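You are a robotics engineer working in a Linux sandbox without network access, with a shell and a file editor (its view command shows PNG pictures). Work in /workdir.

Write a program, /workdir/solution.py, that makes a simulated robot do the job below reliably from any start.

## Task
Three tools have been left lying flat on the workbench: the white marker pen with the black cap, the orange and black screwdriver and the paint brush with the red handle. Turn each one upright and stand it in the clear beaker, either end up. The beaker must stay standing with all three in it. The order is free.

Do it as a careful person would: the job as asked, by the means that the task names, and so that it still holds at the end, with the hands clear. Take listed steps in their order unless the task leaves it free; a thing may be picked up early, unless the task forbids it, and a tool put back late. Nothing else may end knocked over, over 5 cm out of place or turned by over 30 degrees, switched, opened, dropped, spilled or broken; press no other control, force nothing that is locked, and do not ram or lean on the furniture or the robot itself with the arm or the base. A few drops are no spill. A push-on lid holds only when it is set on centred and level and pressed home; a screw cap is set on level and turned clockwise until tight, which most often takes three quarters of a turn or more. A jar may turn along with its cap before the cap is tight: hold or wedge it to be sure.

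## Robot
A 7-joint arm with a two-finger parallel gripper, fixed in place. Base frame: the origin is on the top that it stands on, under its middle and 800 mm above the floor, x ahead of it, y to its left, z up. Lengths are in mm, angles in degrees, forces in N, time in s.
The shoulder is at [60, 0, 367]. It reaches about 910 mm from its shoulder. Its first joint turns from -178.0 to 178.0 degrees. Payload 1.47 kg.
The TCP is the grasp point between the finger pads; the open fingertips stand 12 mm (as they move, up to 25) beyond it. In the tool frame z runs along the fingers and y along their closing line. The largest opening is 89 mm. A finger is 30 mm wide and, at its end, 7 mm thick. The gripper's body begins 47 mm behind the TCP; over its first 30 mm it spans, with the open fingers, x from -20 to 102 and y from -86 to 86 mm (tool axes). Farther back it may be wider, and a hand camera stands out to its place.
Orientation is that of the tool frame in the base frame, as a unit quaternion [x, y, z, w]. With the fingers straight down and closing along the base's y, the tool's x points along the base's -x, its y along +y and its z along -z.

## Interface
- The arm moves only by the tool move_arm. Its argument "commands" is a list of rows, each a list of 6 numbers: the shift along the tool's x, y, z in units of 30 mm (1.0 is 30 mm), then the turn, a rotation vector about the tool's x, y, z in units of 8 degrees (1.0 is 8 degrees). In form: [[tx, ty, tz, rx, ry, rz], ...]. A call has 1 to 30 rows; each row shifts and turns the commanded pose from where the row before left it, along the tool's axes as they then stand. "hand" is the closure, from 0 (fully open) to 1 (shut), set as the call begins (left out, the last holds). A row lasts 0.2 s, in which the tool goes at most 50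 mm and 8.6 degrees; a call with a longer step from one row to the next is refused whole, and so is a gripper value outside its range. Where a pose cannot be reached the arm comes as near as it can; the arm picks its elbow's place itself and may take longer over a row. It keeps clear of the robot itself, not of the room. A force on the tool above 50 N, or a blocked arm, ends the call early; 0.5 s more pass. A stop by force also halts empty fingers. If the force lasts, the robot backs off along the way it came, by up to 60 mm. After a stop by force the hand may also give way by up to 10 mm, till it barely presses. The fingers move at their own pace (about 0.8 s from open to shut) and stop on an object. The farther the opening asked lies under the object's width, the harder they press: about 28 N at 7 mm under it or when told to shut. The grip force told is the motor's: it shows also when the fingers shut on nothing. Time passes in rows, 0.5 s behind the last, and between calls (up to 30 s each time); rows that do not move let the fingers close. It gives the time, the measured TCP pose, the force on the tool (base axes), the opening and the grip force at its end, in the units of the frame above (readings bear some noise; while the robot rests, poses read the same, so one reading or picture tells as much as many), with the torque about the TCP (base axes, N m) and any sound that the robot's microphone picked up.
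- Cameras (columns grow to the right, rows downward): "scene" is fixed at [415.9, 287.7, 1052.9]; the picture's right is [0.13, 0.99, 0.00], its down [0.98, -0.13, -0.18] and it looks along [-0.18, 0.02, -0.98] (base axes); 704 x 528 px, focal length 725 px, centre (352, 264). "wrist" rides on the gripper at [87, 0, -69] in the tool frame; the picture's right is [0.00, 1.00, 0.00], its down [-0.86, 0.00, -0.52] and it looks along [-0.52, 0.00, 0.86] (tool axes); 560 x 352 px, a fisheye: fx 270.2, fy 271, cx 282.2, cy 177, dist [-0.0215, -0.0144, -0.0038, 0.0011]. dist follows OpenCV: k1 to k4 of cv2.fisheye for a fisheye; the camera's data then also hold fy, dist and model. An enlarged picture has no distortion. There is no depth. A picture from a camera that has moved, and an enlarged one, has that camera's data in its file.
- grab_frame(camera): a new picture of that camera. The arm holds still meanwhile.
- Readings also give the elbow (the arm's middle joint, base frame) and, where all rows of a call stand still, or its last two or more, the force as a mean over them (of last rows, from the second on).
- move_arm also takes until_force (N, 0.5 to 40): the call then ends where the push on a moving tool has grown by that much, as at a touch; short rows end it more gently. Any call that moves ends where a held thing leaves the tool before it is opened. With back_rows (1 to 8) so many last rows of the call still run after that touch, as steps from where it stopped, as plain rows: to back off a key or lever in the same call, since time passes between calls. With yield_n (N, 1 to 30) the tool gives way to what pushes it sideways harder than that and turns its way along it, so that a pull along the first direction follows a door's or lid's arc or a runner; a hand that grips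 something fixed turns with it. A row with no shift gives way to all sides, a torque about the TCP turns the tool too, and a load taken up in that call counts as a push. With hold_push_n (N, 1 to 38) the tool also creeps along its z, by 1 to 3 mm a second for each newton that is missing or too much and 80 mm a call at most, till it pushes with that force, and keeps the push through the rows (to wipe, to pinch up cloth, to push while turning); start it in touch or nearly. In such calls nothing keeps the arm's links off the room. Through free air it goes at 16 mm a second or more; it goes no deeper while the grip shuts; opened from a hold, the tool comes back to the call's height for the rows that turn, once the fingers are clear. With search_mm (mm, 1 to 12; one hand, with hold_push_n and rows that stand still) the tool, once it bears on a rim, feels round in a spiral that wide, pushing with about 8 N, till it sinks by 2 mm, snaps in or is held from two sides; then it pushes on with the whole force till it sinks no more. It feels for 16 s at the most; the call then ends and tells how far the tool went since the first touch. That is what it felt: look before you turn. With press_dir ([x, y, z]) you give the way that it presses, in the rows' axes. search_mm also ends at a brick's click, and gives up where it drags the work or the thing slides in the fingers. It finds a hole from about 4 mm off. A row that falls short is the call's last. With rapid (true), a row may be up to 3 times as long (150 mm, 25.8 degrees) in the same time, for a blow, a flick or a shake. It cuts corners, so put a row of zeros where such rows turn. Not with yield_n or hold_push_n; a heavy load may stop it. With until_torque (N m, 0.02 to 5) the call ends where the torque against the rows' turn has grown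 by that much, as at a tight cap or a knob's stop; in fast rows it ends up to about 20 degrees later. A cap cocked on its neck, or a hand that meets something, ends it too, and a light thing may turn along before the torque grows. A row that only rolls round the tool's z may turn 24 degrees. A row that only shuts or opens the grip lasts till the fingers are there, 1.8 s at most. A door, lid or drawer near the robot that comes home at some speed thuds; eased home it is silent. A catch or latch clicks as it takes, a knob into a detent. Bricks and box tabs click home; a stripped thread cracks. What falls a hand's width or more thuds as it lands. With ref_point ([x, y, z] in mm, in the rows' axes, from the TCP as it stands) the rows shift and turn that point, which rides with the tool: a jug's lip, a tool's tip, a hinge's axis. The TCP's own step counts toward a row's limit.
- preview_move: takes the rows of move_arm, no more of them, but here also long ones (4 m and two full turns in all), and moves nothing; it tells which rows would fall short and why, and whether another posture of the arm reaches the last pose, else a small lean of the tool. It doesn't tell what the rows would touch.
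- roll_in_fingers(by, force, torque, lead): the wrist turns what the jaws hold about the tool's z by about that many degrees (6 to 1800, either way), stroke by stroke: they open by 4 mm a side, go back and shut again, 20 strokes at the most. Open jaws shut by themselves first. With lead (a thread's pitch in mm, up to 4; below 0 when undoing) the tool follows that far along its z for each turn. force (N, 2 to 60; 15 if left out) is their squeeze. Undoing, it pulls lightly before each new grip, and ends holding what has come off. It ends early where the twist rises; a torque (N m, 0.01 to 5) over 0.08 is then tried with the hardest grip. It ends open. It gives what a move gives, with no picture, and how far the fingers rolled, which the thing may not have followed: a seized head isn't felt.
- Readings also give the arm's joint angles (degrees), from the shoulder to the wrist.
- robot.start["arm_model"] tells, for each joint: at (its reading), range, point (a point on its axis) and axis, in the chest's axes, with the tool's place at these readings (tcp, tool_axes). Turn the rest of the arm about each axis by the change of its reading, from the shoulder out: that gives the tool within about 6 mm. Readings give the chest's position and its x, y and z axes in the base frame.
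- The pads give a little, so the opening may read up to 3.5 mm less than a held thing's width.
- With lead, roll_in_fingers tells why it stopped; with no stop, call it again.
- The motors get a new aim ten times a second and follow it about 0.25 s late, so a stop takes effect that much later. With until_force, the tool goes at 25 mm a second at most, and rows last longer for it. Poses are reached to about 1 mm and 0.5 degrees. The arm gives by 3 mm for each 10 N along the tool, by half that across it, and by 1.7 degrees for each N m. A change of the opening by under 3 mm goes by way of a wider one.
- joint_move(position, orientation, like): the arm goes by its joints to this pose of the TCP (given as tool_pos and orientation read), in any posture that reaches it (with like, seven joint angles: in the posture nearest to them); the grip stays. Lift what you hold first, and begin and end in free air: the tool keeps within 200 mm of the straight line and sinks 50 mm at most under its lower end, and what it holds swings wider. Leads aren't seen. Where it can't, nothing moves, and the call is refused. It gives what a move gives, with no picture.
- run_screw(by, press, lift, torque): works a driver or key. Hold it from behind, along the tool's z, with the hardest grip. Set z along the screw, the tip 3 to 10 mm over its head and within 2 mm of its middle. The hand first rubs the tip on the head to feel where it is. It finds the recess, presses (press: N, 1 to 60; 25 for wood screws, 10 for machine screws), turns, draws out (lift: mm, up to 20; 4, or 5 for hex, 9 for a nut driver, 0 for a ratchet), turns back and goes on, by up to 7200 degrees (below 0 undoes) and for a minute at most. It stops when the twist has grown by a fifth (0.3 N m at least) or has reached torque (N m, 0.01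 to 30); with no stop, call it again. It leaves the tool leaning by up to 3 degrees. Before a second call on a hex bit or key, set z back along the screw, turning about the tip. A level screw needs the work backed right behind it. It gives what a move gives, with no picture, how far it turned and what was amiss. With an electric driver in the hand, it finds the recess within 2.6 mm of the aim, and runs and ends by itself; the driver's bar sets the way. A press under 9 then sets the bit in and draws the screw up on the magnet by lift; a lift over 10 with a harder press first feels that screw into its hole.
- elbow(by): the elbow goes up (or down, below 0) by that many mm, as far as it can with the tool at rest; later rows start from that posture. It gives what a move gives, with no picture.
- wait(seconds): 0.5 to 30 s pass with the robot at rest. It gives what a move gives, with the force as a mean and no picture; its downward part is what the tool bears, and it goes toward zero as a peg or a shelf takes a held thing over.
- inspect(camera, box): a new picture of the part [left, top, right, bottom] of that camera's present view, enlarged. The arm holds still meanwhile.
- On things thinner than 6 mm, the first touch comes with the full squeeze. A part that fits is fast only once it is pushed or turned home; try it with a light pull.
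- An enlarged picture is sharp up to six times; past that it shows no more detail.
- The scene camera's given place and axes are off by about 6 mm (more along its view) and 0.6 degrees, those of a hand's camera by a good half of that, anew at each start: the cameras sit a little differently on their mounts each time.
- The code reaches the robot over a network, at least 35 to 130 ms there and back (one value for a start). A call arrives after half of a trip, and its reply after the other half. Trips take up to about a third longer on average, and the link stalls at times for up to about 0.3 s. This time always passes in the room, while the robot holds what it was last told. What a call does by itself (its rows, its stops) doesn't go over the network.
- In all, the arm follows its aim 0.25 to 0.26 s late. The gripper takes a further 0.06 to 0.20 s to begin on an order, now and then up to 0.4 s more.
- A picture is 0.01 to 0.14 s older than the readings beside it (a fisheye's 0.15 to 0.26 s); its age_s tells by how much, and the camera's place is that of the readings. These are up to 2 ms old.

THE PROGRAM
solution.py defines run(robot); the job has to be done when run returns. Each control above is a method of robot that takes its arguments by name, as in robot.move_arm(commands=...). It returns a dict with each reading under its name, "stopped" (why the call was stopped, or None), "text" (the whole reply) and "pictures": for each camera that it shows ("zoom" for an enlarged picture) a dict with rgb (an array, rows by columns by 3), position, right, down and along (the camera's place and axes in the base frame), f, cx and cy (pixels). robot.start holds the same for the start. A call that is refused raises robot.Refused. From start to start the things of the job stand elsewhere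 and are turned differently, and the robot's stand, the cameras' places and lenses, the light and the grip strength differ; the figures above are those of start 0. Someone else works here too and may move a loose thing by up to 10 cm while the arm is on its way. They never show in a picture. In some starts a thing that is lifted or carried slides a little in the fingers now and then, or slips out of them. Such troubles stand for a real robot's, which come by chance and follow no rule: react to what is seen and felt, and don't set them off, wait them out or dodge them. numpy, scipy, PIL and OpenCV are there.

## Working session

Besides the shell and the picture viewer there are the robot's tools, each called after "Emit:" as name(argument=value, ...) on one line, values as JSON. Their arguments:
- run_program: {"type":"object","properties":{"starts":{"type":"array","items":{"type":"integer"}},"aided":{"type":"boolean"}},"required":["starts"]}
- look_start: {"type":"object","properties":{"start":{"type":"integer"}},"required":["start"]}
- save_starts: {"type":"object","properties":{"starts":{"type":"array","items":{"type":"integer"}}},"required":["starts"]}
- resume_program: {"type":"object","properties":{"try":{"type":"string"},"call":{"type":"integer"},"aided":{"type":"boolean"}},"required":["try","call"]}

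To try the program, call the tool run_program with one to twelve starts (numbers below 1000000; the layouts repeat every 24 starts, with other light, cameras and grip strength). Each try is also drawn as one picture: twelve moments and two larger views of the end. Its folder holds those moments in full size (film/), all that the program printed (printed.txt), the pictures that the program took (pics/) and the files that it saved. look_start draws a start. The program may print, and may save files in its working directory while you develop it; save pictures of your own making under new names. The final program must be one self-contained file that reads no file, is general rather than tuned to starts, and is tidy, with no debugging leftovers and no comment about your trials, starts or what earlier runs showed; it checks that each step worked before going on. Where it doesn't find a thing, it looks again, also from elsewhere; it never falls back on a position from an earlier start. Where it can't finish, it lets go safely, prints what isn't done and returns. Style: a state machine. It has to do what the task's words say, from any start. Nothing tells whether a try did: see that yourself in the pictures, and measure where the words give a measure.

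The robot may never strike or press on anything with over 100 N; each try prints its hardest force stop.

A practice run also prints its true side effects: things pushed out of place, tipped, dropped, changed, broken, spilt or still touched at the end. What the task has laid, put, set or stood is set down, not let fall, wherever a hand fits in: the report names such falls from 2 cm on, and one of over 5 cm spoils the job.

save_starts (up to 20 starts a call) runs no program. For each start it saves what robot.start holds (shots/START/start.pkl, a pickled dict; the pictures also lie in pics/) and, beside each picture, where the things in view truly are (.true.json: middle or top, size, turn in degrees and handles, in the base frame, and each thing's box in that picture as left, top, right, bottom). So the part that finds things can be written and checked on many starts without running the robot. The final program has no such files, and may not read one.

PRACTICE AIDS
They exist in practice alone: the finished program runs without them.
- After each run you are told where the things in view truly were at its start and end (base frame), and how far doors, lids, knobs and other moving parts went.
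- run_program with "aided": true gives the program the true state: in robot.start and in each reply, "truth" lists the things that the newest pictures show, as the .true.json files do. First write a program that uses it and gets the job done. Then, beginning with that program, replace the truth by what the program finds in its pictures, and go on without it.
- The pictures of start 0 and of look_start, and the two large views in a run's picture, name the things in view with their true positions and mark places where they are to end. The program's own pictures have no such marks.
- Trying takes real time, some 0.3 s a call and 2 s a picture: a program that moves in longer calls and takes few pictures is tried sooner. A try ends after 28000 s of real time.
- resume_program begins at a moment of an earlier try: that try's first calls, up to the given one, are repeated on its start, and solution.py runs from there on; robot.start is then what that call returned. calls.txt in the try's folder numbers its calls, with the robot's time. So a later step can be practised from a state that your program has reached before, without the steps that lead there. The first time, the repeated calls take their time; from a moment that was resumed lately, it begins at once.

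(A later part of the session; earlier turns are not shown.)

Emit:
run_program(starts=[1200,1201,1202,1203,1204,1205,1206,1207], aided=true)

```text
start 1200: the program ran to its end; ended at 399 s after 238 calls; force stops 0; side effects: none; picture: runs/014_start1200/film.png
truly, at the start (base frame, mm): marker pen middle [459.0, 376.0, 8.0], turned -135.0 degrees; lab beaker middle [295.0, 404.0, 48.0], turned 62.0 degrees; cross screwdriver middle [187.0, 233.0, 15.0], turned -83.0 degrees; grease brush middle [459.0, 531.0, 8.0], turned -42.0 degrees; housing lid middle [495.0, 212.0, 56.0], turned -132.0 degrees; clip jaw middle [355.0, 87.0, 13.0], turned to -0.0 degrees (shut 0.0, open 20.0); mounting clip middle [361.0, 99.0, 10.0], turned -115.0 degrees
truly, at the end (base frame, mm): marker pen middle [295.0, 428.0, 79.0], turned -141.0 degrees; lab beaker middle [291.0, 405.0, 48.0], turned 63.0 degrees; cross screwdriver middle [274.0, 411.0, 105.0], turned -158.0 degrees; grease brush middle [305.0, 418.0, 110.0], turned 74.0 degrees; marker cap middle [305.0, 422.0, 27.0], turned -141.0 degrees
truly, parts that move: clip jaw turns from 0 (shut) to 20 (open) degrees: -0 at the start, -0 to -0 on the way, -0 at the end; clip jaw turns from 0 (shut) to 20 (open) degrees: -0 at the start, -0 to -0 on the way, -0 at the end; clip jaw turns from 0 (shut) to 20 (open) degrees: -0 at the start, -0 to -0 on the way, -0 at the end; clip jaw turns from 0 (shut) to 20 (open) degrees: -0 at the start, -0 to -0 on the way, -0 at the end; parts scale tare button slides from 0 (shut) to 2 (open) mm: -0 at the start, -0 to -0 on the way, -0 at the end
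The screwdriver has slipped out of the fingers.
{'survey': 9, 'choose': 9, 'calibrate': 1, 'approach': 7, 'grip': 7, 'lay_down': 3, 'let_go': 3, 'carry': 4, 'after_drop': 1, 'after_block': 1, 'aim': 3, 'insert': 3, 'release': 3, 'draw_back': 3, 'check': 4, 'finish': 1, 'report': 1} 236 calls

start 1201: the program ran to its end; ended at 258 s after 152 calls; force stops 0; side effects: none; picture: runs/014_start1201/film.png
truly, at the start (base frame, mm): marker pen middle [494.0, 411.0, 8.0], turned -135.0 degrees; lab beaker middle [378.0, 334.0, 48.0], turned 74.0 degrees; cross screwdriver middle [242.0, 260.0, 15.0], turned 140.0 degrees; grease brush middle [529.0, 594.0, 8.0], turned -73.0 degrees; housing lid middle [530.0, 247.0, 56.0], turned -132.0 degrees; marker cap middle [533.0, 374.0, 8.0], turned -135.0 degrees; module housing middle [534.0, 251.0, 26.0], turned -132.0 degrees; housing lid middle [611.0, 173.0, 56.0], turned -140.0 degrees; mounting clip middle [396.0, 134.0, 10.0], turned -115.0 degrees; clip jaw middle [390.0, 122.0, 13.0], turned to -0.0 degrees (shut 0.0, open 20.0); clip jaw middle [467.0, 129.0, 13.0], turned to -0.0 degrees (shut 0.0, open 20.0); mounting clip middle [481.0, 127.0, 10.0], turned 175.0 degrees
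truly, at the end (base frame, mm): marker pen middle [440.0, 326.0, 9.0], turned 14.0 degrees; lab beaker middle [378.0, 334.0, 48.0], turned 73.0 degrees; cross screwdriver middle [379.0, 326.0, 105.0], turned 81.0 degrees; grease brush middle [376.0, 351.0, 114.0], turned -83.0 degrees; housing lid middle [530.0, 247.0, 56.0], turned -132.0 degrees; clip jaw middle [390.0, 122.0, 13.0], turned to -0.0 degrees (shut 0.0, open 20.0); mounting clip middle [396.0, 134.0, 10.0], turned -115.0 degrees; clip jaw middle [467.0, 129.0, 13.0], turned to -0.0 degrees (shut 0.0, open 20.0); mounting clip middle [481.0, 127.0, 10.0], turned 175.0 degrees; spacer middle [378.0, 46.0, 8.0], turned -95.0 degrees; mounting clip middle [456.0, 53.0, 10.0], turned -60.0 degrees; clip jaw middle [463.0, 41.0, 13.0], turned to -0.0 degrees (shut 0.0, open 20.0); housing lid middle [611.0, 173.0, 56.0], turned -140.0 degrees; module housing middle [534.0, 251.0, 26.0], turned -132.0 degrees; spacer middle [293.0, 11.0, 8.0], turned -135.0 degrees; module housing middle [615.0, 177.0, 26.0], turned -140.0 degrees
truly, parts that move: clip jaw turns from 0 (shut) to 20 (open) degrees: -0 at the start, -0 to -0 on the way, -0 at the end; clip jaw turns from 0 (shut) to 20 (open) degrees: -0 at the start, -0 to -0 on the way, -0 at the end; clip jaw turns from 0 (shut) to 20 (open) degrees: -0 at the start, -0 to -0 on the way, -0 at the end; parts scale tare button slides from 0 (shut) to 2 (open) mm: -0 at the start, -0 to -0 on the way, -0 at the end; clip jaw turns from 0 (shut) to 20 (open) degrees: -0 at the start, -0 to -0 on the way, -0 at the end
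The marker pen has slipped out of the fingers.
Not done: the marker pen is not in the beaker; it was not found.
{'survey': 6, 'choose': 5, 'calibrate': 1, 'approach': 3, 'grip': 3, 'carry': 3, 'aim': 2, 'insert': 2, 'release': 2, 'draw_back': 2, 'check': 3, 'after_drop': 1, 'after_block': 1, 'search': 1, 'finish': 1, 'report': 1} 150 calls

start 1202: the program ran to its end; ended at 363 s after 230 calls; force stops 0; side effects: none; picture: runs/014_start1202/film.png
truly, at the start (base frame, mm): marker pen middle [424.0, 340.0, 8.0], turned -135.0 degrees; lab beaker middle [274.0, 141.0, 48.0], turned 66.0 degrees; cross screwdriver middle [210.0, 286.0, 15.0], turned 35.0 degrees; grease brush middle [559.0, 524.0, 8.0], turned 80.0 degrees; housing lid middle [459.0, 176.0, 56.0], turned -132.0 degrees; housing lid middle [540.0, 103.0, 56.0], turned -140.0 degrees; clip jaw middle [396.0, 58.0, 13.0], turned to -0.0 degrees (shut 0.0, open 20.0); clip jaw middle [319.0, 51.0, 13.0], turned to -0.0 degrees (shut 0.0, open 20.0); mounting clip middle [325.0, 64.0, 10.0], turned -115.0 degrees; mounting clip middle [410.0, 57.0, 10.0], turned 175.0 degrees; module housing middle [463.0, 180.0, 26.0], turned -132.0 degrees; clip jaw middle [392.0, -30.0, 13.0], turned to -0.0 degrees (shut 0.0, open 20.0); mounting clip middle [385.0, -18.0, 10.0], turned -60.0 degrees; spacer middle [308.0, -25.0, 8.0], turned -95.0 degrees; module housing middle [544.0, 106.0, 26.0], turned -140.0 degrees; spacer middle [223.0, -60.0, 8.0], turned -135.0 degrees
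truly, at the end (base frame, mm): marker pen middle [288.0, 125.0, 79.0], turned -139.0 degrees; lab beaker middle [275.0, 141.0, 48.0], turned 66.0 degrees; cross screwdriver middle [268.0, 135.0, 105.0], turned 50.0 degrees; grease brush middle [278.0, 159.0, 114.0], turned 72.0 degrees; housing lid middle [459.0, 176.0, 56.0], turned -132.0 degrees; housing lid middle [540.0, 103.0, 56.0], turned -140.0 degrees; clip jaw middle [396.0, 58.0, 13.0], turned to -0.0 degrees (shut 0.0, open 20.0); mounting clip middle [410.0, 57.0, 10.0], turned 175.0 degrees; clip jaw middle [319.0, 51.0, 13.0], turned to -0.0 degrees (shut 0.0, open 20.0); clip jaw middle [392.0, -30.0, 13.0], turned to -0.0 degrees (shut 0.0, open 20.0); module housing middle [463.0, 180.0, 26.0], turned -132.0 degrees; mounting clip middle [325.0, 64.0, 10.0], turned -115.0 degrees; mounting clip middle [385.0, -18.0, 10.0], turned -60.0 degrees; module housing middle [544.0, 106.0, 26.0], turned -140.0 degrees; spacer middle [308.0, -25.0, 8.0], turned -95.0 degrees; spacer middle [535.0, -58.0, 13.0], turned -55.0 degrees
truly, parts that move: clip jaw turns from 0 (shut) to 20 (open) degrees: -0 at the start, -0 to -0 on the way, -0 at the end; clip jaw turns from 0 (shut) to 20 (open) degrees: -0 at the start, -0 to -0 on the way, -0 at the end; clip jaw turns from 0 (shut) to 20 (open) degrees: -0 at the start, -0 to -0 on the way, -0 at the end; parts scale tare button slides from 0 (shut) to 2 (open) mm: -0 at the start, -0 to -0 on the way, -0 at the end; clip jaw turns from 0 (shut) to 20 (open) degrees: -0 at the start, -0 to -0 on the way, -0 at the end
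The paint brush has slipped out of the fingers.
{'survey': 8, 'choose': 8, 'calibrate': 1, 'approach': 6, 'grip': 6, 'carry': 4, 'aim': 3, 'insert': 3, 'release': 3, 'draw_back': 3, 'check': 6, 'lay_down': 2, 'let_go': 2, 'after_drop': 1, 'after_block': 1, 'finish': 1, 'report': 1} 228 calls

start 1203: the program ran to its end; ended at 400 s after 224 calls; force stops 0; side effects: none; picture: runs/014_start1203/film.png
truly, at the start (base frame, mm): marker pen middle [494.0, 411.0, 8.0], turned -135.0 degrees; lab beaker middle [375.0, 500.0, 48.0], turned -146.0 degrees; cross screwdriver middle [185.0, 274.0, 15.0], turned 15.0 degrees; grease brush middle [505.0, 503.0, 8.0], turned -45.0 degrees
truly, at the end (base frame, mm): marker pen middle [390.0, 515.0, 79.0], turned 177.0 degrees; lab beaker middle [376.0, 500.0, 48.0], turned -145.0 degrees; cross screwdriver middle [369.0, 508.0, 105.0], turned -36.0 degrees; grease brush middle [375.0, 483.0, 114.0], turned 101.0 degrees
truly, parts that move: parts scale tare button slides from 0 (shut) to 2 (open) mm: -0 at the start, -0 to -0 on the way, -0 at the end; clip jaw turns from 0 (shut) to 20 (open) degrees: -0 at the start, -0 to -0 on the way, -0 at the end; clip jaw turns from 0 (shut) to 20 (open) degrees: -0 at the start, -0 to -0 on the way, -0 at the end; clip jaw turns from 0 (shut) to 20 (open) degrees: -0 at the start, -0 to -0 on the way, -0 at the end; clip jaw turns from 0 (shut) to 20 (open) degrees: -0 at the start, -0 to -0 on the way, -0 at the end
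The screwdriver has slipped out of the fingers.
{'survey': 8, 'choose': 8, 'calibrate': 1, 'approach': 5, 'grip': 5, 'carry': 4, 'aim': 4, 'after_drop': 1, 'draw_back': 4, 'check': 5, 'take_out': 1, 'withdraw': 1, 'put_back': 1, 'lay_down': 2, 'let_go': 2, 'insert': 3, 'release': 3, 'finish': 1, 'report': 1} 222 calls

start 1204: the program ran to its end; ended at 325 s after 197 calls; force stops 0; side effects: none; picture: runs/014_start1204/film.png
truly, at the start (base frame, mm): marker pen middle [340.0, -424.0, 8.0], turned 135.0 degrees; lab beaker middle [199.0, -324.0, 48.0], turned 74.0 degrees; cross screwdriver middle [152.0, -169.0, 15.0], turned 30.0 degrees; grease brush middle [508.0, -441.0, 8.0], turned -143.0 degrees; marker cap middle [304.0, -462.0, 8.0], turned 135.0 degrees; housing lid middle [176.0, -459.0, 56.0], turned 138.0 degrees; module housing middle [180.0, -463.0, 26.0], turned 138.0 degrees; mounting clip middle [64.0, -325.0, 10.0], turned 155.0 degrees; clip jaw middle [51.0, -319.0, 13.0], turned to -0.0 degrees (shut 0.0, open 20.0)
truly, at the end (base frame, mm): marker pen middle [195.0, -346.0, 79.0], turned -162.0 degrees; lab beaker middle [199.0, -324.0, 48.0], turned 74.0 degrees; cross screwdriver middle [189.0, -324.0, 105.0], turned -13.0 degrees; grease brush middle [215.0, -313.0, 114.0], turned -154.0 degrees
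truly, parts that move: clip jaw turns from 0 (shut) to 20 (open) degrees: -0 at the start, -0 to -0 on the way, -0 at the end; clip jaw turns from 0 (shut) to 20 (open) degrees: -0 at the start, -0 to -0 on the way, -0 at the end; clip jaw turns from 0 (shut) to 20 (open) degrees: -0 at the start, -0 to -0 on the way, -0 at the end; clip jaw turns from 0 (shut) to 20 (open) degrees: -0 at the start, -0 to -0 on the way, -0 at the end; parts scale tare button slides from 0 (shut) to 2 (open) mm: -0 at the start, -0 to -0 on the way, -0 at the end
The marker pen has slipped out of the fingers.
{'survey': 7, 'choose': 7, 'calibrate': 1, 'approach': 4, 'grip': 4, 'carry': 4, 'aim': 4, 'insert': 3, 'release': 3, 'draw_back': 4, 'check': 5, 'after_drop': 1, 'take_out': 1, 'withdraw': 1, 'put_back': 1, 'lay_down': 1, 'let_go': 1, 'finish': 1, 'report': 1} 195 calls

start 1205: the program ran to its end; ended at 322 s after 190 calls; force stops 0; side effects: none; picture: runs/014_start1205/film.png
truly, at the start (base frame, mm): marker pen middle [459.0, 375.0, 8.0], turned -135.0 degrees; lab beaker middle [235.0, 363.0, 48.0], turned 66.0 degrees; cross screwdriver middle [247.0, 247.0, 15.0], turned -135.0 degrees; grease brush middle [511.0, 578.0, 8.0], turned -34.0 degrees; clip jaw middle [355.0, 86.0, 13.0], turned to -0.0 degrees (shut 0.0, open 20.0); spacer middle [343.0, 11.0, 8.0], turned -95.0 degrees; mounting clip middle [361.0, 99.0, 10.0], turned -115.0 degrees; mounting clip middle [421.0, 18.0, 10.0], turned -60.0 degrees; housing lid middle [495.0, 212.0, 56.0], turned -132.0 degrees; mounting clip middle [445.0, 92.0, 10.0], turned 175.0 degrees; housing lid middle [576.0, 138.0, 56.0], turned -140.0 degrees; spacer middle [258.0, -25.0, 8.0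], turned -135.0 degrees; reject bin middle [396.0, -141.0, 33.0], turned -138.0 degrees; spacer tray middle [523.0, -42.0, 7.0], turned -131.0 degrees; spacer middle [510.0, -92.0, 13.0], turned 25.0 degrees; module housing middle [499.0, 216.0, 26.0], turned -132.0 degrees
truly, at the end (base frame, mm): marker pen middle [229.0, 342.0, 79.0], turned -176.0 degrees; lab beaker middle [235.0, 362.0, 48.0], turned 66.0 degrees; cross screwdriver middle [225.0, 364.0, 105.0], turned 1.0 degrees; grease brush middle [254.0, 369.0, 114.0], turned -150.0 degrees; marker cap middle [242.0, 346.0, 27.0], turned -176.0 degrees
truly, parts that move: clip jaw turns from 0 (shut) to 20 (open) degrees: -0 at the start, -0 to -0 on the way, -0 at the end; clip jaw turns from 0 (shut) to 20 (open) degrees: -0 at the start, -0 to -0 on the way, -0 at the end; clip jaw turns from 0 (shut) to 20 (open) degrees: -0 at the start, -0 to -0 on the way, -0 at the end; parts scale tare button slides from 0 (shut) to 2 (open) mm: -0 at the start, -0 to -0 on the way, -0 at the end
The paint brush has slipped out of the fingers.
{'survey': 8, 'choose': 8, 'calibrate': 1, 'approach': 6, 'grip': 5, 'lay_down': 2, 'let_go': 2, 'carry': 3, 'aim': 3, 'insert': 2, 'release': 2, 'draw_back': 3, 'check': 4, 'after_drop': 1, 'finish': 1, 'report': 1} 188 calls

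start 1206: the program ran to its end; ended at 133 s after 78 calls; force stops 0; side effects: beaker tipped; beaker was pushed out of place; picture: runs/014_start1206/film.png
truly, at the start (base frame, mm): marker pen middle [459.0, 376.0, 8.0], turned -135.0 degrees; lab beaker middle [357.0, 444.0, 48.0], turned -20.0 degrees; cross screwdriver middle [231.0, 302.0, 15.0], turned -160.0 degrees; grease brush middle [535.0, 518.0, 8.0], turned -142.0 degrees; housing lid middle [495.0, 212.0, 56.0], turned -132.0 degrees; marker cap middle [497.0, 339.0, 8.0], turned -135.0 degrees
truly, at the end (base frame, mm): marker pen middle [476.0, 353.0, 8.0], turned -125.0 degrees; lab beaker middle [289.0, 97.0, 33.0], turned -174.0 degrees; cross screwdriver middle [279.0, 166.0, 17.0], turned 103.0 degrees; grease brush middle [535.0, 518.0, 8.0], turned -142.0 degrees
truly, parts that move: parts scale tare button slides from 0 (shut) to 2 (open) mm: -0 at the start, -0 to -0 on the way, -0 at the end; clip jaw turns from 0 (shut) to 20 (open) degrees: -0 at the start, -0 to -0 on the way, -0 at the end; clip jaw turns from 0 (shut) to 20 (open) degrees: -0 at the start, -0 to -0 on the way, -0 at the end; clip jaw turns from 0 (shut) to 20 (open) degrees: -0 at the start, -0 to -0 on the way, -0 at the end; clip jaw turns from 0 (shut) to 20 (open) degrees: -0 at the start, -0 to -0 on the way, -0 at the end
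The screwdriver does not sit in the fingers as it should.
Not done: the screwdriver is not in the beaker; the beaker was not found.
Not done: the marker pen is not in the beaker; the beaker was not found.
Not done: the paint brush is not in the beaker; the beaker was not found.
{'survey': 4, 'choose': 3, 'calibrate': 1, 'approach': 1, 'grip': 1, 'carry': 1, 'aim': 1, 'insert': 1, 'after_block': 1, 'withdraw': 1, 'put_back': 1, 'lay_down': 1, 'let_go': 1, 'search': 1, 'finish': 1, 'report': 1} 76 calls

start 1207: the program ran to its end; ended at 686 s after 422 calls; force stops 0; side effects: none; picture: runs/014_start1207/film.png
truly, at the start (base frame, mm): marker pen middle [494.0, 411.0, 8.0], turned -135.0 degrees; lab beaker middle [391.0, 305.0, 48.0], turned -156.0 degrees; cross screwdriver middle [222.0, 290.0, 15.0], turned -126.0 degrees; grease brush middle [546.0, 618.0, 8.0], turned 70.0 degrees
truly, at the end (base frame, mm): marker pen middle [412.0, 306.0, 79.0], turned 55.0 degrees; lab beaker middle [391.0, 304.0, 48.0], turned -156.0 degrees; cross screwdriver middle [393.0, 295.0, 105.0], turned 111.0 degrees; grease brush middle [377.0, 315.0, 114.0], turned -42.0 degrees
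truly, parts that move: clip jaw turns from 0 (shut) to 20 (open) degrees: -0 at the start, -0 to -0 on the way, -0 at the end; clip jaw turns from 0 (shut) to 20 (open) degrees: -0 at the start, -0 to -0 on the way, -0 at the end; clip jaw turns from 0 (shut) to 20 (open) degrees: -0 at the start, -0 to -0 on the way, -0 at the end; parts scale tare button slides from 0 (shut) to 2 (open) mm: -0 at the start, -0 to -0 on the way, -0 at the end; clip jaw turns from 0 (shut) to 20 (open) degrees: -0 at the start, -0 to -0 on the way, -0 at the end
The marker pen has slipped out of the fingers.
The marker pen has slipped out of the fingers.
The paint brush has slipped out of the fingers.
The paint brush has slipped out of the fingers.
The paint brush has slipped out of the fingers.
The arm is held up: stopped in row 1: the held thing left the tool; the commanded pose is now the measured one
The paint brush has slipped out of the fingers.
The paint brush has slipped out of the fingers.
{'survey': 16, 'choose': 16, 'calibrate': 1, 'approach': 14, 'grip': 14, 'lay_down': 4, 'let_go': 4, 'carry': 5, 'aim': 3, 'insert': 3, 'release': 3, 'draw_back': 3, 'check': 13, 'after_drop': 7, 'after_block': 8, 'finish': 1, 'report': 1} 418 calls
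```

```bash
cd /workdir; ls; wc -l src/*.py; cat dev/debug.py; cat dev/mk.sh
```

```text
dev
pics
runs
shots
solution.py
src
start0
  137 src/00_head.py
  366 src/10_vision.py
   43 src/15_eyes.py
   59 src/20_bench.py
  280 src/30_arm.py
  137 src/40_plans.py
  112 src/45_beaker.py
  481 src/50_job.py
 1615 total


# ================= development wrapper =================
import pickle as _pk, time as _time
np.set_printoptions(linewidth=200,suppress=True,precision=1)
_TN={'screwdriver':'cross screwdriver','marker pen':'marker pen','paint brush':'grease brush'}
_LOG=[]; _S={'truth':None,'n':0,'job':None}
import os as _os
_K=int(_os.getcwd().split('start')[-1]) if 'start' in _os.getcwd() else 0
_DROP={1200:[('screwdriver','carry',1)],1201:[('marker pen','carry',1)],1202:[('paint brush','carry',1)],
 1203:[('screwdriver','aim',1)],1204:[('marker pen','aim',1)],1205:[('paint brush','aim',1)],
 1206:[('screwdriver','insert',1),('marker pen','insert',1)],1207:[('marker pen','carry',.5),('paint brush','carry',.5)]}.get(_K,[])
class _Spy:
    def __init__(s,robot): s._r=robot; s.start=robot.start; s.Refused=robot.Refused
    def __getattr__(s,name):
        f=getattr(s._r,name)
        def call(**kw):
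            job=_S['job']
            if name=='move_arm' and _DROP and _ST[-1]==_DROP[0][1] and job.tool.name==_DROP[0][0] and job.held is not None:
                rows=kw['commands']; k=max(1,int(len(rows)*_DROP.pop(0)[2])); _P('      FORCED DROP')
                f(**dict(kw,commands=rows[:k])); f(commands=[[0]*6]*4,hand=max(0,1-(job.arm.opening+14)/89))
                kw=dict(commands=[[0]*6]*5,hand=1.0)
            r=f(**kw); _S['n']+=1
            if r.get('truth') is not None: _S['truth']=r['truth']
            if r.get('stopped'): _P('      [stop] #%d'%_S['n'],name,r['stopped'][:60] if 'as much as' in r['stopped'] else r['stopped'],'F',r.get('force'),'z',r['tool_pos'][2],'w',r['gripper_width'])
            if 'hear' in r.get('text','') or 'sound' in r.get('text',''): _P('      [sound]',[l for l in r['text'].split('\n') if 'sound' in l or 'hear' in l])
            for p in r.get('pictures',{}).values(): p['truth']=r.get('truth'); p['n']=_S['n']
            return r
        return call
_F=[]
def _P(*a):
    if not _F: _F.append(open('trace.txt','w'))
    print(*a,file=_F[0],flush=True)
_print=print
def print(*a,**k):
    _print(*a,**k)
    if 'file' not in k: _P('!!!!',*a)
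def _true(view,name):
    return next((a for a in view.picture.get('truth') or [] if a['name']==name),None)
def _terr(view,tool,pose):
    t=_true(view,_TN[tool.name])
    if t is None: return ''
    c=along(pose,{MARKER:75.5,SCREWDRIVER:104,BRUSH:114}[tool]); tilt=np.degrees(np.arcsin(np.clip(pose.R[2,0],-1,1)))
    return 'err %s tilt %.1f (true %s)'%(c-np.array(t['centre']),tilt,t['tilt']-90 if tool is MARKER else t['tilt'])
def _slim(v): return dict(picture={k:x for k,x in v.picture.items() if k!='rgb'},camera=tuple(v.camera),blockers=v.blockers)
_ST=[]
def _wrap_state(name):
    f=getattr(Job,name)
    def g(self):
        _ST.append(name)
        _P('%5.0f #%d == %s'%(self.arm.reading['t'],_S['n'],name), self.tool.name if self.tool else '', (tuple(self.grasp),'RELAY' if self.place is not None else '') if name=='approach' else 'line %s rest %s'%(self.insertion.line,self.insertion.way[-1]) if name=='aim' else '')
        return f(self)
    setattr(Job,name,g)
for _n in 'survey search calibrate choose approach grip lay_down put_back let_go carry carry_again aim insert withdraw release draw_back take_out check after_drop after_block give_up finish report'.split():
    if hasattr(Job,_n): _wrap_state(_n)
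_Q=[]
def _keep(name):
    f=globals()[name]
    def g(*a,**k):
        r=f(*a,**k); _Q.append(r[1]); return r
    globals()[name]=g
_keep('fit_lying'); _keep('fit_beaker')
def _qs():
    s='q %.2f/%d last %.2f'%(max(_Q) if _Q else -1,len(_Q),_Q[-1] if _Q else -1); _Q.clear(); return s
_sb=Job.spot_beaker
def _spot_beaker(self,view,*a):
    _Q.clear(); prior=self.beaker; r=_sb(self,view,*a); t=_true(view,'lab beaker')
    _P('      beaker',r if r is None else r[:2],_qs(),'' if t is None or r is None else 'err %s'%(r[:2]-t['centre'][:2]-2*heading(float(t['yaw']))[:2]))
    _LOG.append(dict(kind='beaker',views=[_slim(view)],prior=prior,result=r,stood={t.name:tuple(p) for t,p in self.stood.items()})); return r
Job.spot_beaker=_spot_beaker
_sl=Job.spot_lying
def _spot_lying(self,view,tool,*a):
    _Q.clear(); prior=self.lying.get(tool); r=_sl(self,view,tool,*a)
    _P('      lying',tool.name,None if r is None else (r.p[:2],round(float(bearing(r.R[:,0])))),_qs(),'' if r is None else _terr(view,tool,r))
    _LOG.append(dict(kind='lying',tool=tool.name,views=[_slim(view)],prior=prior and tuple(prior),result=r and tuple(r))); return r
Job.spot_lying=_spot_lying
_fh=find_held
def find_held(view,tool,gripped,prior,grip):
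    pose,q=_fh(view,tool,gripped,prior,grip); d=compose(inverse(gripped),pose)
    _P('      held q %.2f'%q,'foot moved',d.p,'turn',Rotation.from_matrix(d.R).as_rotvec(degrees=True),_terr(view,tool,pose))
    _LOG.append(dict(kind='held',tool=tool.name,views=[_slim(view)],gripped=tuple(gripped),prior=tuple(prior),result=tuple(pose),grip=grip)); return pose,q
_pi=plan_insertion
def plan_insertion(tool,held,beaker,contents,sur,sides):
    r=_pi(tool,held,beaker,contents,sur,sides); _P('      plan',tool.name,None if r is None else 'side %.0f room %.1f'%(r.side,r.room)); return r
_rt=Surroundings.route
def _route(self,start,goal,opening,load=None):
    w=_rt(self,start,goal,opening,load)
    if w is None: _LOG.append(dict(kind='route',views=[],start=start,goal=goal,opening=opening,load=load,things=self.things,posts=self.posts))
    elif load is not None:
        c=np.array([p.p+p.R@load[0].mean(0) for p in w]); _P('      route: top %.0f'%c[:,2].max(),'inland %.0f'%self.bench.look_up(self.bench.inland,c).min(),'turn',np.abs(goal-start).max().round())
    return w
Surroundings.route=_route
_fs=find_standing
def find_standing(views,tool,beaker,expected):
    pose,q=_fs(views,tool,beaker,expected)
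    _P('      standing',tool.name,'q %.2f'%q,'foot',pose.p,'mouth',at_mouth(pose),'was',expected.p[:2],at_mouth(expected),_terr(views[-1],tool,shifted(pose,beaker)))
    _LOG.append(dict(kind='standing',tool=tool.name,views=[_slim(v) for v in views],beaker=beaker,prior=tuple(expected),result=tuple(pose))); return pose,q
_bm=BenchMap.__init__
def _bench(self,view,known):
    _bm(self,view,known); _LOG.append(dict(kind='bench',views=[_slim(view)],known=known))
BenchMap.__init__=_bench
_ec=Eyes.calibrate
def _calibrate(self,views,centres):
    r=_ec(self,views,centres); t=_true(views[-1],'lab beaker')
    _P('      calibrated',r,None if r is None else (self.wrist_correction.p,np.round(Rotation.from_matrix(self.wrist_correction.R).as_rotvec(degrees=True),2).tolist()),'' if t is None or r is None else 'err %s'%(r[:2]-t['centre'][:2]-2*heading(float(t['yaw']))[:2]))
    _LOG.append(dict(kind='calibrate',views=[_slim(v) for v in views],centres=centres,result=r)); return r
Eyes.calibrate=_calibrate
def run(robot):
    _S['job']=Job(_Spy(robot))
    try: _S['job'].run()
    finally:
        _pk.dump(_LOG,open('log.pkl','wb')); _print(dict(Counter(_ST)),_S['n'],'calls')
cd /workdir; cat src/*.py dev/debug.py > solution.py; python -c "import solution"
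```

```bash
cd /workdir; cat src/50_job.py
```

```text
# ---------------------------------------------------------------- the job

class Unsure(Exception):
    """The wrist camera does not show how the tool sits in the fingers."""


class Job:
    """The state machine. Each state is a method that returns the next state, or None at the end."""
    MOST_PICKS = 12    # for each tool
    MOST_STEPS = 400

    def __init__(self, robot):
        self.robot, self.arm, self.eyes = robot, Arm(robot), Eyes(robot)
        self.overview = View(robot.start["pictures"]["scene"])
        self.bench = self.beaker = None
        self.lying, self.stood = {}, {}    # poses: on the bench, and about the beaker's centre
        self.unseen = set()                # tools that should be in the beaker but did not show there
        self.mistaken = []                 # (tool, pose) where a closer look showed no such tool
        self.failed = []                   # (tool, pose, grasp) that did not get hold of the tool
        self.given_up = {}
        self.picks, self.misses = Counter(), Counter()
        self.picked_from = {}
        self.tool = self.grasp = self.place = self.insertion = None
        self.held = None                   # the pose of the tool in the hand's frame, while it is held
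        self.way_out = None                # the hand's pose over the beaker, while the held tool is in it
        self.side = 0.0                    # the side of the beaker from which the last tool went in

    def run(self):
        state, steps = self.survey, 0
        while state is not None:
            steps += 1
            if steps == self.MOST_STEPS:
                state = self.give_up
            try:
                state = state()
            except Dropped:
                print(f"The {self.tool.name} has slipped out of the fingers.")
                state = self.after_drop
            except Unsure:
                print(f"The {self.tool.name} does not sit in the fingers as it should.")
                state = self.after_block
            except (Blocked, self.robot.Refused) as trouble:
                print(f"The arm is held up: {trouble}")
                self.misses["block"] += 1
                state = (self.after_block if self.misses["block"] < 10 else
                         self.give_up if self.misses["block"] < 13 else self.report)

    # -------- what is where

    def wanted(self):
        return [tool for tool in TOOLS if tool not in self.stood and tool not in self.given_up]

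    def contents(self, without=None):
        """Spheres that cover the tools in the beaker."""
        return [tool_balls(tool, shifted(pose, self.beaker)) for tool, pose in self.stood.items() if tool is not without]

    def surroundings(self, without=None):
        things = [tool_balls(tool, pose) for tool, pose in self.lying.items() if tool is not without]
        return Surroundings(self.arm.kinematics, self.bench, self.beaker, things + self.contents(without))

    def look(self, size=350):
        """A steady, enlarged view from the wrist. The held tool's pose in the hand is taken from it."""
        self.arm.rest()
        view, hand = self.eyes.wrist(size), self.arm.pose
        blockers = [hand_in_view(hand, self.arm.opening)]
        if self.held is not None:
            gripped = compose(hand, in_hand(self.tool, self.grasp))
            last = compose(hand, self.held)
            pose, quality = find_held(view.behind(self.contents()), self.tool, gripped, last, self.grasp.at)
            if quality < (LIKELY if displacement(self.tool, last, pose) < 12 else SURE):
                raise Unsure
            self.held = compose(inverse(hand), pose)
            blockers.append(tool_balls(self.tool, pose))
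        return view.behind(blockers)

    def spot_beaker(self, view, reach, enough=FAIR):
        """The beaker's centre in this view: where it was last, or else within reach of there; or None."""
        contents = [tool_balls(tool, pose) for tool, pose in self.stood.items()]
        fits = find_beaker(view, view.aim() if self.beaker is None else self.beaker, reach, contents)
        if self.beaker is not None:
            centre, quality = fit_beaker([view], self.beaker, (8, 4, 2), contents)
            fits.append((centre, quality + LIKELY - enough))
        centre, quality = max(fits, key=lambda fit: fit[1], default=(None, 0))
        return centre if quality > LIKELY else None

    def spot_lying(self, view, tool, reach, skip=()):
        """A lying tool's pose in this view: where it was last, or else within reach of there; or None."""
        last = self.lying.get(tool)
        if last is not None:
            pose, quality = fit_lying(view, tool, last, (10, 5, 2))
            if quality > SURE:
                return pose
        for pose, quality in find_lying(view, tool, view.aim() if last is None else along(last, tool.length / 2), reach):
            if quality > SURE and all(displacement(tool, pose, place) > 20 for other, place in skip if other is tool):
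                return pose
        return None

    def note_lying(self, tool, pose):
        if pose is None:
            self.lying.pop(tool, None)
        else:
            self.lying[tool] = pose
            self.stood.pop(tool, None)
            self.unseen.discard(tool)

    def spot_contents(self, views):
        """Brings the poses of the tools in the beaker up to date, the last one first. Gives those not seen."""
        unseen = set()
        for tool, expected in reversed(list(self.stood.items())):
            pose, quality = find_standing([view.behind(self.contents(without=tool)) for view in views],
                                          tool, self.beaker, expected)
            if quality > LIKELY:
                self.stood[tool] = pose
            else:
                unseen.add(tool)
        return unseen

    def close(self):
        """Closes the fingers. Tells whether they have stopped at the tool's width."""
        self.arm.set_fingers(0)
        if -4 < self.arm.opening - grip_width(self.tool, self.grasp.at) < 5:
            self.arm.least_width, self.held = 0.6 * self.arm.opening, in_hand(self.tool, self.grasp)
        return self.held is not None

    def park(self, least_turn=0):
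        """Folds the arm away to the side where it hides least of the bench from the scene camera."""
        kinematics, around, middle = self.arm.kinematics, self.surroundings(), self.overview.aim()
        spots = (middle + np.arange(30, 301, 30.0)[:, None, None] * heading(np.arange(0, 360, 10.0))).reshape(-1, 3)
        angles = bearing(middle - kinematics.shoulder) + np.arange(-50, 51, 5)
        q = np.array([[angle, -22, 0, 132, 0, 70, 0] for angle in angles])
        seen = np.array([self.overview.behind([kinematics.body(one)]).sees(spots).sum() for one in q])
        turn = np.abs(angles - self.arm.posture[0])
        q = q[np.argmax(np.where(around.clearance(q, FULL_OPENING) > 25, seen - turn / 30 - 500 * (turn < least_turn),
                                 -np.inf))]
        hand = kinematics.forward(q[None])[0]
        goal = Pose(hand.p[0], hand.R[0])
        if self.bench is None and self.arm.pose.p[2] > 300:
            self.arm.swing(goal, q)
        else:
            self.arm.travel(goal, around)

    # -------- states: finding things

    def survey(self):
        """Looks over the bench with the scene camera."""
        self.park(least_turn=50 * (self.misses["survey"] % 2))
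        view = self.eyes.scene()
        beaker = self.spot_beaker(view, 500 if self.beaker is None else 160)
        if beaker is None and self.unseen == set(self.stood):
            self.beaker, self.stood, self.unseen = None, {}, set()
        elif beaker is not None and (self.beaker is None or np.linalg.norm(beaker - self.beaker) > 8):
            self.beaker = beaker
        for tool in self.wanted() + list(self.unseen):
            self.note_lying(tool, self.spot_lying(view, tool, 500, self.mistaken))
        known = [tool_balls(tool, pose) for tool, pose in self.lying.items()] + self.contents()
        known += [] if self.beaker is None else [beaker_balls(self.beaker)]
        self.bench = BenchMap(view.behind([self.arm.kinematics.body(self.arm.posture)]), known)
        if self.beaker is None or any(tool not in self.lying for tool in self.wanted()):
            self.misses["survey"] += 1
            return self.survey if self.misses["survey"] % 2 else self.search
        self.misses["survey"] = 0
        return self.check if self.stood else self.choose

    def search(self):
        """Looks for what is missing with the wrist camera, from several places over the bench."""
        shoulder = self.arm.kinematics.shoulder
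        middle = bearing(self.overview.aim() - shoulder)
        for reach, turn in ((480, 0), (330, 0), (640, 0), (560, -22), (400, -35), (560, 22), (400, 35)):
            missing = [tool for tool in self.wanted() + list(self.unseen) if tool not in self.lying]
            if not missing and self.beaker is not None:
                break
            goal = camera_at(shoulder + reach * heading(middle + turn) + 420 * UP, middle + turn + 180)
            if not self.surroundings().allows(goal):
                continue
            self.arm.travel(goal, self.surroundings(), FULL_OPENING)
            view = self.look()
            if self.beaker is None:
                self.beaker = self.spot_beaker(view, 300)
            for tool in missing:
                self.note_lying(tool, self.spot_lying(view, tool, 300))
        for tool in self.wanted():
            if self.beaker is None or tool not in self.lying:
                self.given_up[tool] = "the beaker was not found" if self.beaker is None else "it was not found"
        return self.check if self.stood else self.choose

    def calibrate(self):
        """Looks at the beaker from several headings, which shows how both cameras sit."""
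        middle = bearing(self.beaker - self.arm.kinematics.shoulder)
        views, centres = [], []
        for turn, lean in ((90, CAMERA_LEAN), (180, -10), (270, CAMERA_LEAN)):
            back = np.tan(np.radians(CAMERA_LEAN - lean)) * 170 * heading(middle + turn)
            goal = camera_at(self.beaker + (RIM_HEIGHT + 180) * UP - back, middle + turn, lean)
            if not self.surroundings().allows(goal):
                continue
            self.arm.travel(goal, self.surroundings(), FULL_OPENING)
            view = self.look()
            centre = self.spot_beaker(view, 140)
            if centre is not None:
                if views and np.linalg.norm(centre - self.beaker) > 20:    # it has been moved
                    views = []
                    break
                views.append(view)
                centres.append(centre)
                self.beaker = centre
        centre = self.eyes.calibrate(views, centres) if len(views) > 1 else None
        if centre is None:
            self.misses["calibrate"] += 1
            return self.survey
        self.beaker = centre
        self.park()
        seen_at = self.spot_beaker(self.eyes.scene(), 40)
        if seen_at is not None and np.linalg.norm(centre - seen_at) < 35:
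            self.eyes.scene_shift += centre - seen_at
        return self.survey

    # -------- states: picking up

    def choose(self):
        """Picks the next tool and its grasp: to stand it up from where it lies, or first to lay it elsewhere."""
        if self.wanted() and self.eyes.wrist_correction is None and self.misses["calibrate"] < 4:
            return self.calibrate
        for tool in self.wanted():
            if self.picks[tool] >= self.MOST_PICKS:
                self.given_up[tool] = "too many attempts failed"
                continue
            around, pose = self.surroundings(without=tool), self.lying[tool]
            if self.stood and self.misses["room"] < 4:
                held = in_hand(tool, raising_grasps(tool)[0])
                plan = plan_insertion(tool, held, self.beaker, self.stood, around, ALL_SIDES)
                if plan is None or plan.room < tool.least_room:
                    self.misses["room"] += 1
                    return self.take_out
            failed = [grasp for other, place, grasp in self.failed
                      if other is tool and displacement(tool, place, pose) < 10]
            grasp, place = plan_raising(tool, pose, around) if len(failed) < 2 else None, None
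            if grasp is None:
                grasp, place = (plan_relaying(tool, pose, around, failed)
                                or (plan_raising(tool, pose, around, (42, 36, 30), 0), None))
            if grasp is not None:
                self.tool, self.grasp, self.place = tool, grasp, place
                return self.approach
        self.given_up.update({tool: "the hand cannot get at it" for tool in self.wanted()})
        return self.finish

    def approach(self):
        """Looks at the tool from just above, and comes down round it."""
        tool, expected = self.tool, self.lying[self.tool]
        self.picks[tool] += 0.25
        above = descent(grasp_pose(tool, expected, self.grasp))[0]
        self.arm.travel(above, self.surroundings(), open_width(tool, self.grasp.at))
        pose = self.spot_lying(self.look(), tool, 130)
        if pose is None:
            self.mistaken.append((tool, self.lying.pop(tool)))
            return self.survey
        self.lying[tool] = pose
        if displacement(tool, expected, pose) > 9:
            return self.choose
        hand = grasp_pose(tool, pose, self.grasp)
        self.arm.follow(descent(hand)[1:2])
        touched = self.arm.follow([shifted(hand, 2 * UP)], 5, touch=6)
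        if not touched:
            self.lying[tool] = self.spot_lying(self.look(), tool, 110) or pose
        if touched or displacement(tool, pose, self.lying[tool]) > 6:
            self.failed.append((tool, pose, self.grasp))
            self.arm.follow([shifted(self.arm.pose, LOOK_HEIGHT * UP)])
            return self.survey
        return self.grip

    def grip(self):
        """Closes the fingers, makes sure of the tool's width and lifts it."""
        tool, grasp, pose = self.tool, self.grasp, self.lying[self.tool]
        self.picks[tool] += 0.75
        hand, self.picked_from[tool] = grasp_pose(tool, pose, grasp), pose
        self.arm.settle(hand)
        if not self.close():
            self.failed.append((tool, pose, grasp))
            return self.let_go
        del self.lying[tool]
        self.arm.follow([shifted(hand, 12 * UP)], 6)
        self.arm.follow([shifted(hand, 80 * UP)], 18)
        if self.place is not None:
            return self.lay_down
        self.look()
        return self.carry

    def lay_down(self):
        """Lays the held tool in its new place."""
        hand = grasp_pose(self.tool, self.place, self.grasp)
        load = tool_balls(self.tool, self.held)
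        self.arm.travel(shifted(hand, 80 * UP), self.surroundings(), load=load, step=30, turn=6)
        self.arm.follow([shifted(hand, 45 * UP)], 15)
        if not self.arm.follow([shifted(hand, 8 * UP)], 5, touch=7):
            self.arm.follow([shifted(hand, -UP)], 2, touch=4)
        self.lying[self.tool] = self.place
        return self.let_go

    def put_back(self):
        """Finds a place on the bench for the held tool, for a new try from there."""
        origin = self.picked_from[self.tool]
        _, self.place = plan_laying(self.tool, origin, [self.grasp], [0], self.surroundings()) or (None, origin)
        return self.lay_down

    def let_go(self):
        """Opens the fingers on the bench and goes up."""
        self.held = None
        self.arm.set_fingers(open_width(self.tool, self.grasp.at))
        self.arm.follow([shifted(self.arm.pose, 25 * UP)], 8)
        self.arm.follow([shifted(self.arm.pose, 95 * UP)])
        return self.survey

    # -------- states: standing a tool in the beaker

    def carry(self):
        """Turns the tool upright beside the beaker and looks at both."""
        tool, around = self.tool, self.surroundings()
        plan = plan_insertion(tool, self.held, self.beaker, self.stood, around, ALL_SIDES)
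        if plan is None:
            return self.put_back
        spots = [75 * heading(plan.side) + by * heading(plan.side + 90) for by in (-62, 62)]
        goals = [hand_for(np.tile(spot[:2], 2), plan.side, self.beaker, self.held, 108) for spot in spots]
        margin, gap = around.rate([[goal] for goal in goals], self.arm.opening)
        inland = self.bench.look_up(self.bench.inland, self.beaker + np.array(spots))
        goal = goals[np.argmax(np.minimum(margin, 12) + np.minimum(gap, 20) + np.minimum(inland, 80) / 4)]
        self.arm.travel(goal, around, load=tool_balls(tool, self.held), step=30, turn=6)
        beaker = self.spot_beaker(self.look(), 130)
        if beaker is None:
            return self.put_back
        moved, self.beaker = np.linalg.norm(beaker - self.beaker), beaker
        if moved > 15:
            return self.put_back if self.stood else self.carry_again
        sides = plan.side + np.arange(-30, 31, 7.5)
        self.insertion = plan_insertion(tool, self.held, beaker, self.stood, self.surroundings(), sides)
        return self.carry_again if self.insertion is None else self.aim

    def carry_again(self):
        """Tries the same once more, but not for ever."""
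        self.misses[self.tool] += 1
        return self.carry if self.misses[self.tool] % 3 else self.put_back

    def on_line(self, height):
        """The hand's pose with the tool on its line of entry, its foot this high above the beaker's floor."""
        return hand_for(self.insertion.line, self.insertion.side, self.beaker, self.held, height)

    def aim(self):
        """Brings the tool over the beaker's mouth and makes sure that the beaker is still there."""
        self.arm.follow([shifted(self.on_line(112), 45 * heading(self.insertion.side)), self.on_line(112)], 12, 4)
        beaker = self.spot_beaker(self.look(), 130, FAINT)
        if beaker is None or np.linalg.norm(beaker - self.beaker) > 6:
            return self.carry_again
        self.beaker = (2 * self.beaker + beaker) / 3
        self.side, self.way_out = self.insertion.side, self.on_line(125)
        self.arm.settle(self.on_line(102))
        return self.insert

    def insert(self):
        """Lowers the tool along its line, by feel, until it is just above the beaker's floor."""
        for height, step in ((72, 2.0), (6, 3.5)):
            goal = self.on_line(height)
            if self.arm.follow([goal], step, touch=2.5) and self.arm.follow([goal], 1.5, touch=2.5):
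                break
        before = self.held
        beaker = self.spot_beaker(self.look(), 130, FAINT)
        if displacement(self.tool, before, self.held) < 6:    # the look through the glass is the less exact one
            self.held = before
        pose = compose(self.arm.pose, self.held)
        if beaker is None or np.linalg.norm(at_mouth(pose) - beaker[:2]) > BORE_RADIUS or pose.p[2] > FLOOR_HEIGHT + 14:
            print(f"The {self.tool.name} has not reached the beaker's floor.")
            return self.withdraw
        self.beaker = beaker
        return self.release

    def withdraw(self):
        """Draws the tool out of the beaker by the way that it went in, and away from it."""
        above, self.way_out = self.way_out, None
        self.arm.follow([above], 6, 2)
        self.arm.follow([shifted(above, 60 * heading(self.side))], 15)
        return self.put_back

    def release(self):
        """Moves the tool to where it is to stay, sets it on the floor and lets go of it."""
        tool, side, way = self.tool, self.side, self.insertion.way
        height = compose(self.arm.pose, self.held).p[2] - FLOOR_HEIGHT + 3
        self.arm.follow([shifted(self.arm.pose, 3 * UP)]
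                        + [hand_for(line, side, self.beaker, self.held, height) for line in way], 3, 1.5)
        self.arm.follow([hand_for(way[-1], side, self.beaker, self.held, -5)], 1.0, touch=2)
        self.stood[tool] = shifted(compose(self.arm.pose, self.held), -self.beaker)
        return self.draw_back

    def draw_back(self):
        """Opens the fingers and draws them back from the standing tool."""
        self.held, self.way_out, self.misses["check"] = None, None, 0
        self.arm.set_fingers(grip_width(self.tool, self.tool.grip) + (22 if self.tool is BRUSH else 10))
        self.arm.follow([shifted(self.arm.pose, 35 * heading(self.side) + 6 * UP)], 6)
        self.arm.follow([shifted(self.arm.pose, 55 * heading(self.side) + 15 * UP)], 20)
        return self.survey

    def take_out(self):
        """Takes hold of the tool that went in last, because it stands in the way of the next one."""
        self.tool = tool = list(self.stood)[-1]
        self.grasp = raising_grasps(tool)[0]
        held = in_hand(tool, self.grasp)
        plan = plan_taking_out(tool, self.stood[tool], held, self.beaker, self.surroundings(without=tool))
        if plan is None or tool in self.unseen:
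            return self.choose
        self.side, hand = plan
        self.arm.travel(shifted(hand, 80 * heading(self.side)), self.surroundings(), open_width(tool, tool.grip))
        self.arm.follow([shifted(hand, 35 * heading(self.side))], 15)
        if self.arm.follow([hand], 4, touch=3) or not self.close():
            return self.draw_back
        self.way_out = shifted(hand, 125 * self.stood.pop(tool).R[:, 0])
        self.arm.follow([shifted(self.arm.pose, 8 * UP)], 4)
        self.look()
        return self.withdraw

    def check(self):
        """Looks into the beaker from two sides or more, till all that should be in it has shown."""
        views, self.unseen = [], set(self.stood)
        for turn in (-40, 40, -100, 100, 0, -70, 70, 180):
            goal = watching(self.beaker, self.side + turn)
            if not self.surroundings().allows(goal):
                continue
            self.arm.travel(goal, self.surroundings(), FULL_OPENING)
            view = self.look(250)
            beaker = self.spot_beaker(view, 130)
            if beaker is None:
                continue
            views = views + [view] if np.linalg.norm(beaker - self.beaker) < 8 else [view]
            self.beaker = fit_beaker(views, beaker, (3, 2), [tool_balls(*item) for item in self.stood.items()])[0]
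            if len(views) > 1:
                self.unseen = self.spot_contents(views)
                if not self.unseen or len(views) > 3:
                    break
        self.misses["check"] = self.misses["check"] + 1 if self.unseen else 0
        return {1: self.survey, 2: self.search}.get(self.misses["check"], self.choose)

    # -------- states: trouble, and the end

    def after_drop(self):
        """Takes the empty hand away. A tool lost upright near the beaker may have fallen into it."""
        pose, self.held, self.way_out = compose(self.arm.pose, self.held), None, None
        if pose.R[2, 0] < 0.8 or np.linalg.norm((pose.p - self.beaker)[:2]) > 70:
            return self.after_block
        self.side = bearing(pose.R[:, 2])
        self.stood[self.tool] = standing(np.zeros(2), np.zeros(2), self.side)
        self.unseen.add(self.tool)
        return self.draw_back

    def after_block(self):
        """Goes up, clear of whatever was in the way."""
        self.arm.rest()
        if self.way_out is not None:
            return self.withdraw
        lowest = self.arm.pose.p[2] if self.held is None else compose(self.arm.pose, self.held).p[2]
        self.arm.follow([shifted(self.arm.pose, np.clip(150 - lowest, 25, 130) * UP)], 10)
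        return self.survey if self.held is None else self.put_back

    def give_up(self):
        """Lays down what is still in the hand, right below it."""
        self.given_up.update({tool: "too much went wrong" for tool in self.wanted()})
        if self.held is None:
            return self.finish
        below = lying(self.tool, self.arm.pose.p, bearing(self.arm.pose.R[:, 1]) - 90 + 180 * self.grasp.flipped)
        hand = grasp_pose(self.tool, below, self.grasp)
        self.arm.follow([Pose(self.arm.pose.p, hand.R)], 15, 4)
        self.arm.follow([hand], 5, touch=6)
        return self.let_go

    def finish(self):
        self.park()
        return self.report

    def report(self):
        for tool in TOOLS:
            if tool in self.unseen:
                print(f"The {tool.name} was put in the beaker, but the last look did not show it there.")
            elif tool not in self.stood:
                print(f"Not done: the {tool.name} is not in the beaker; {self.given_up.get(tool, 'the arm is stuck')}.")


def run(robot):
    Job(robot).run()
```

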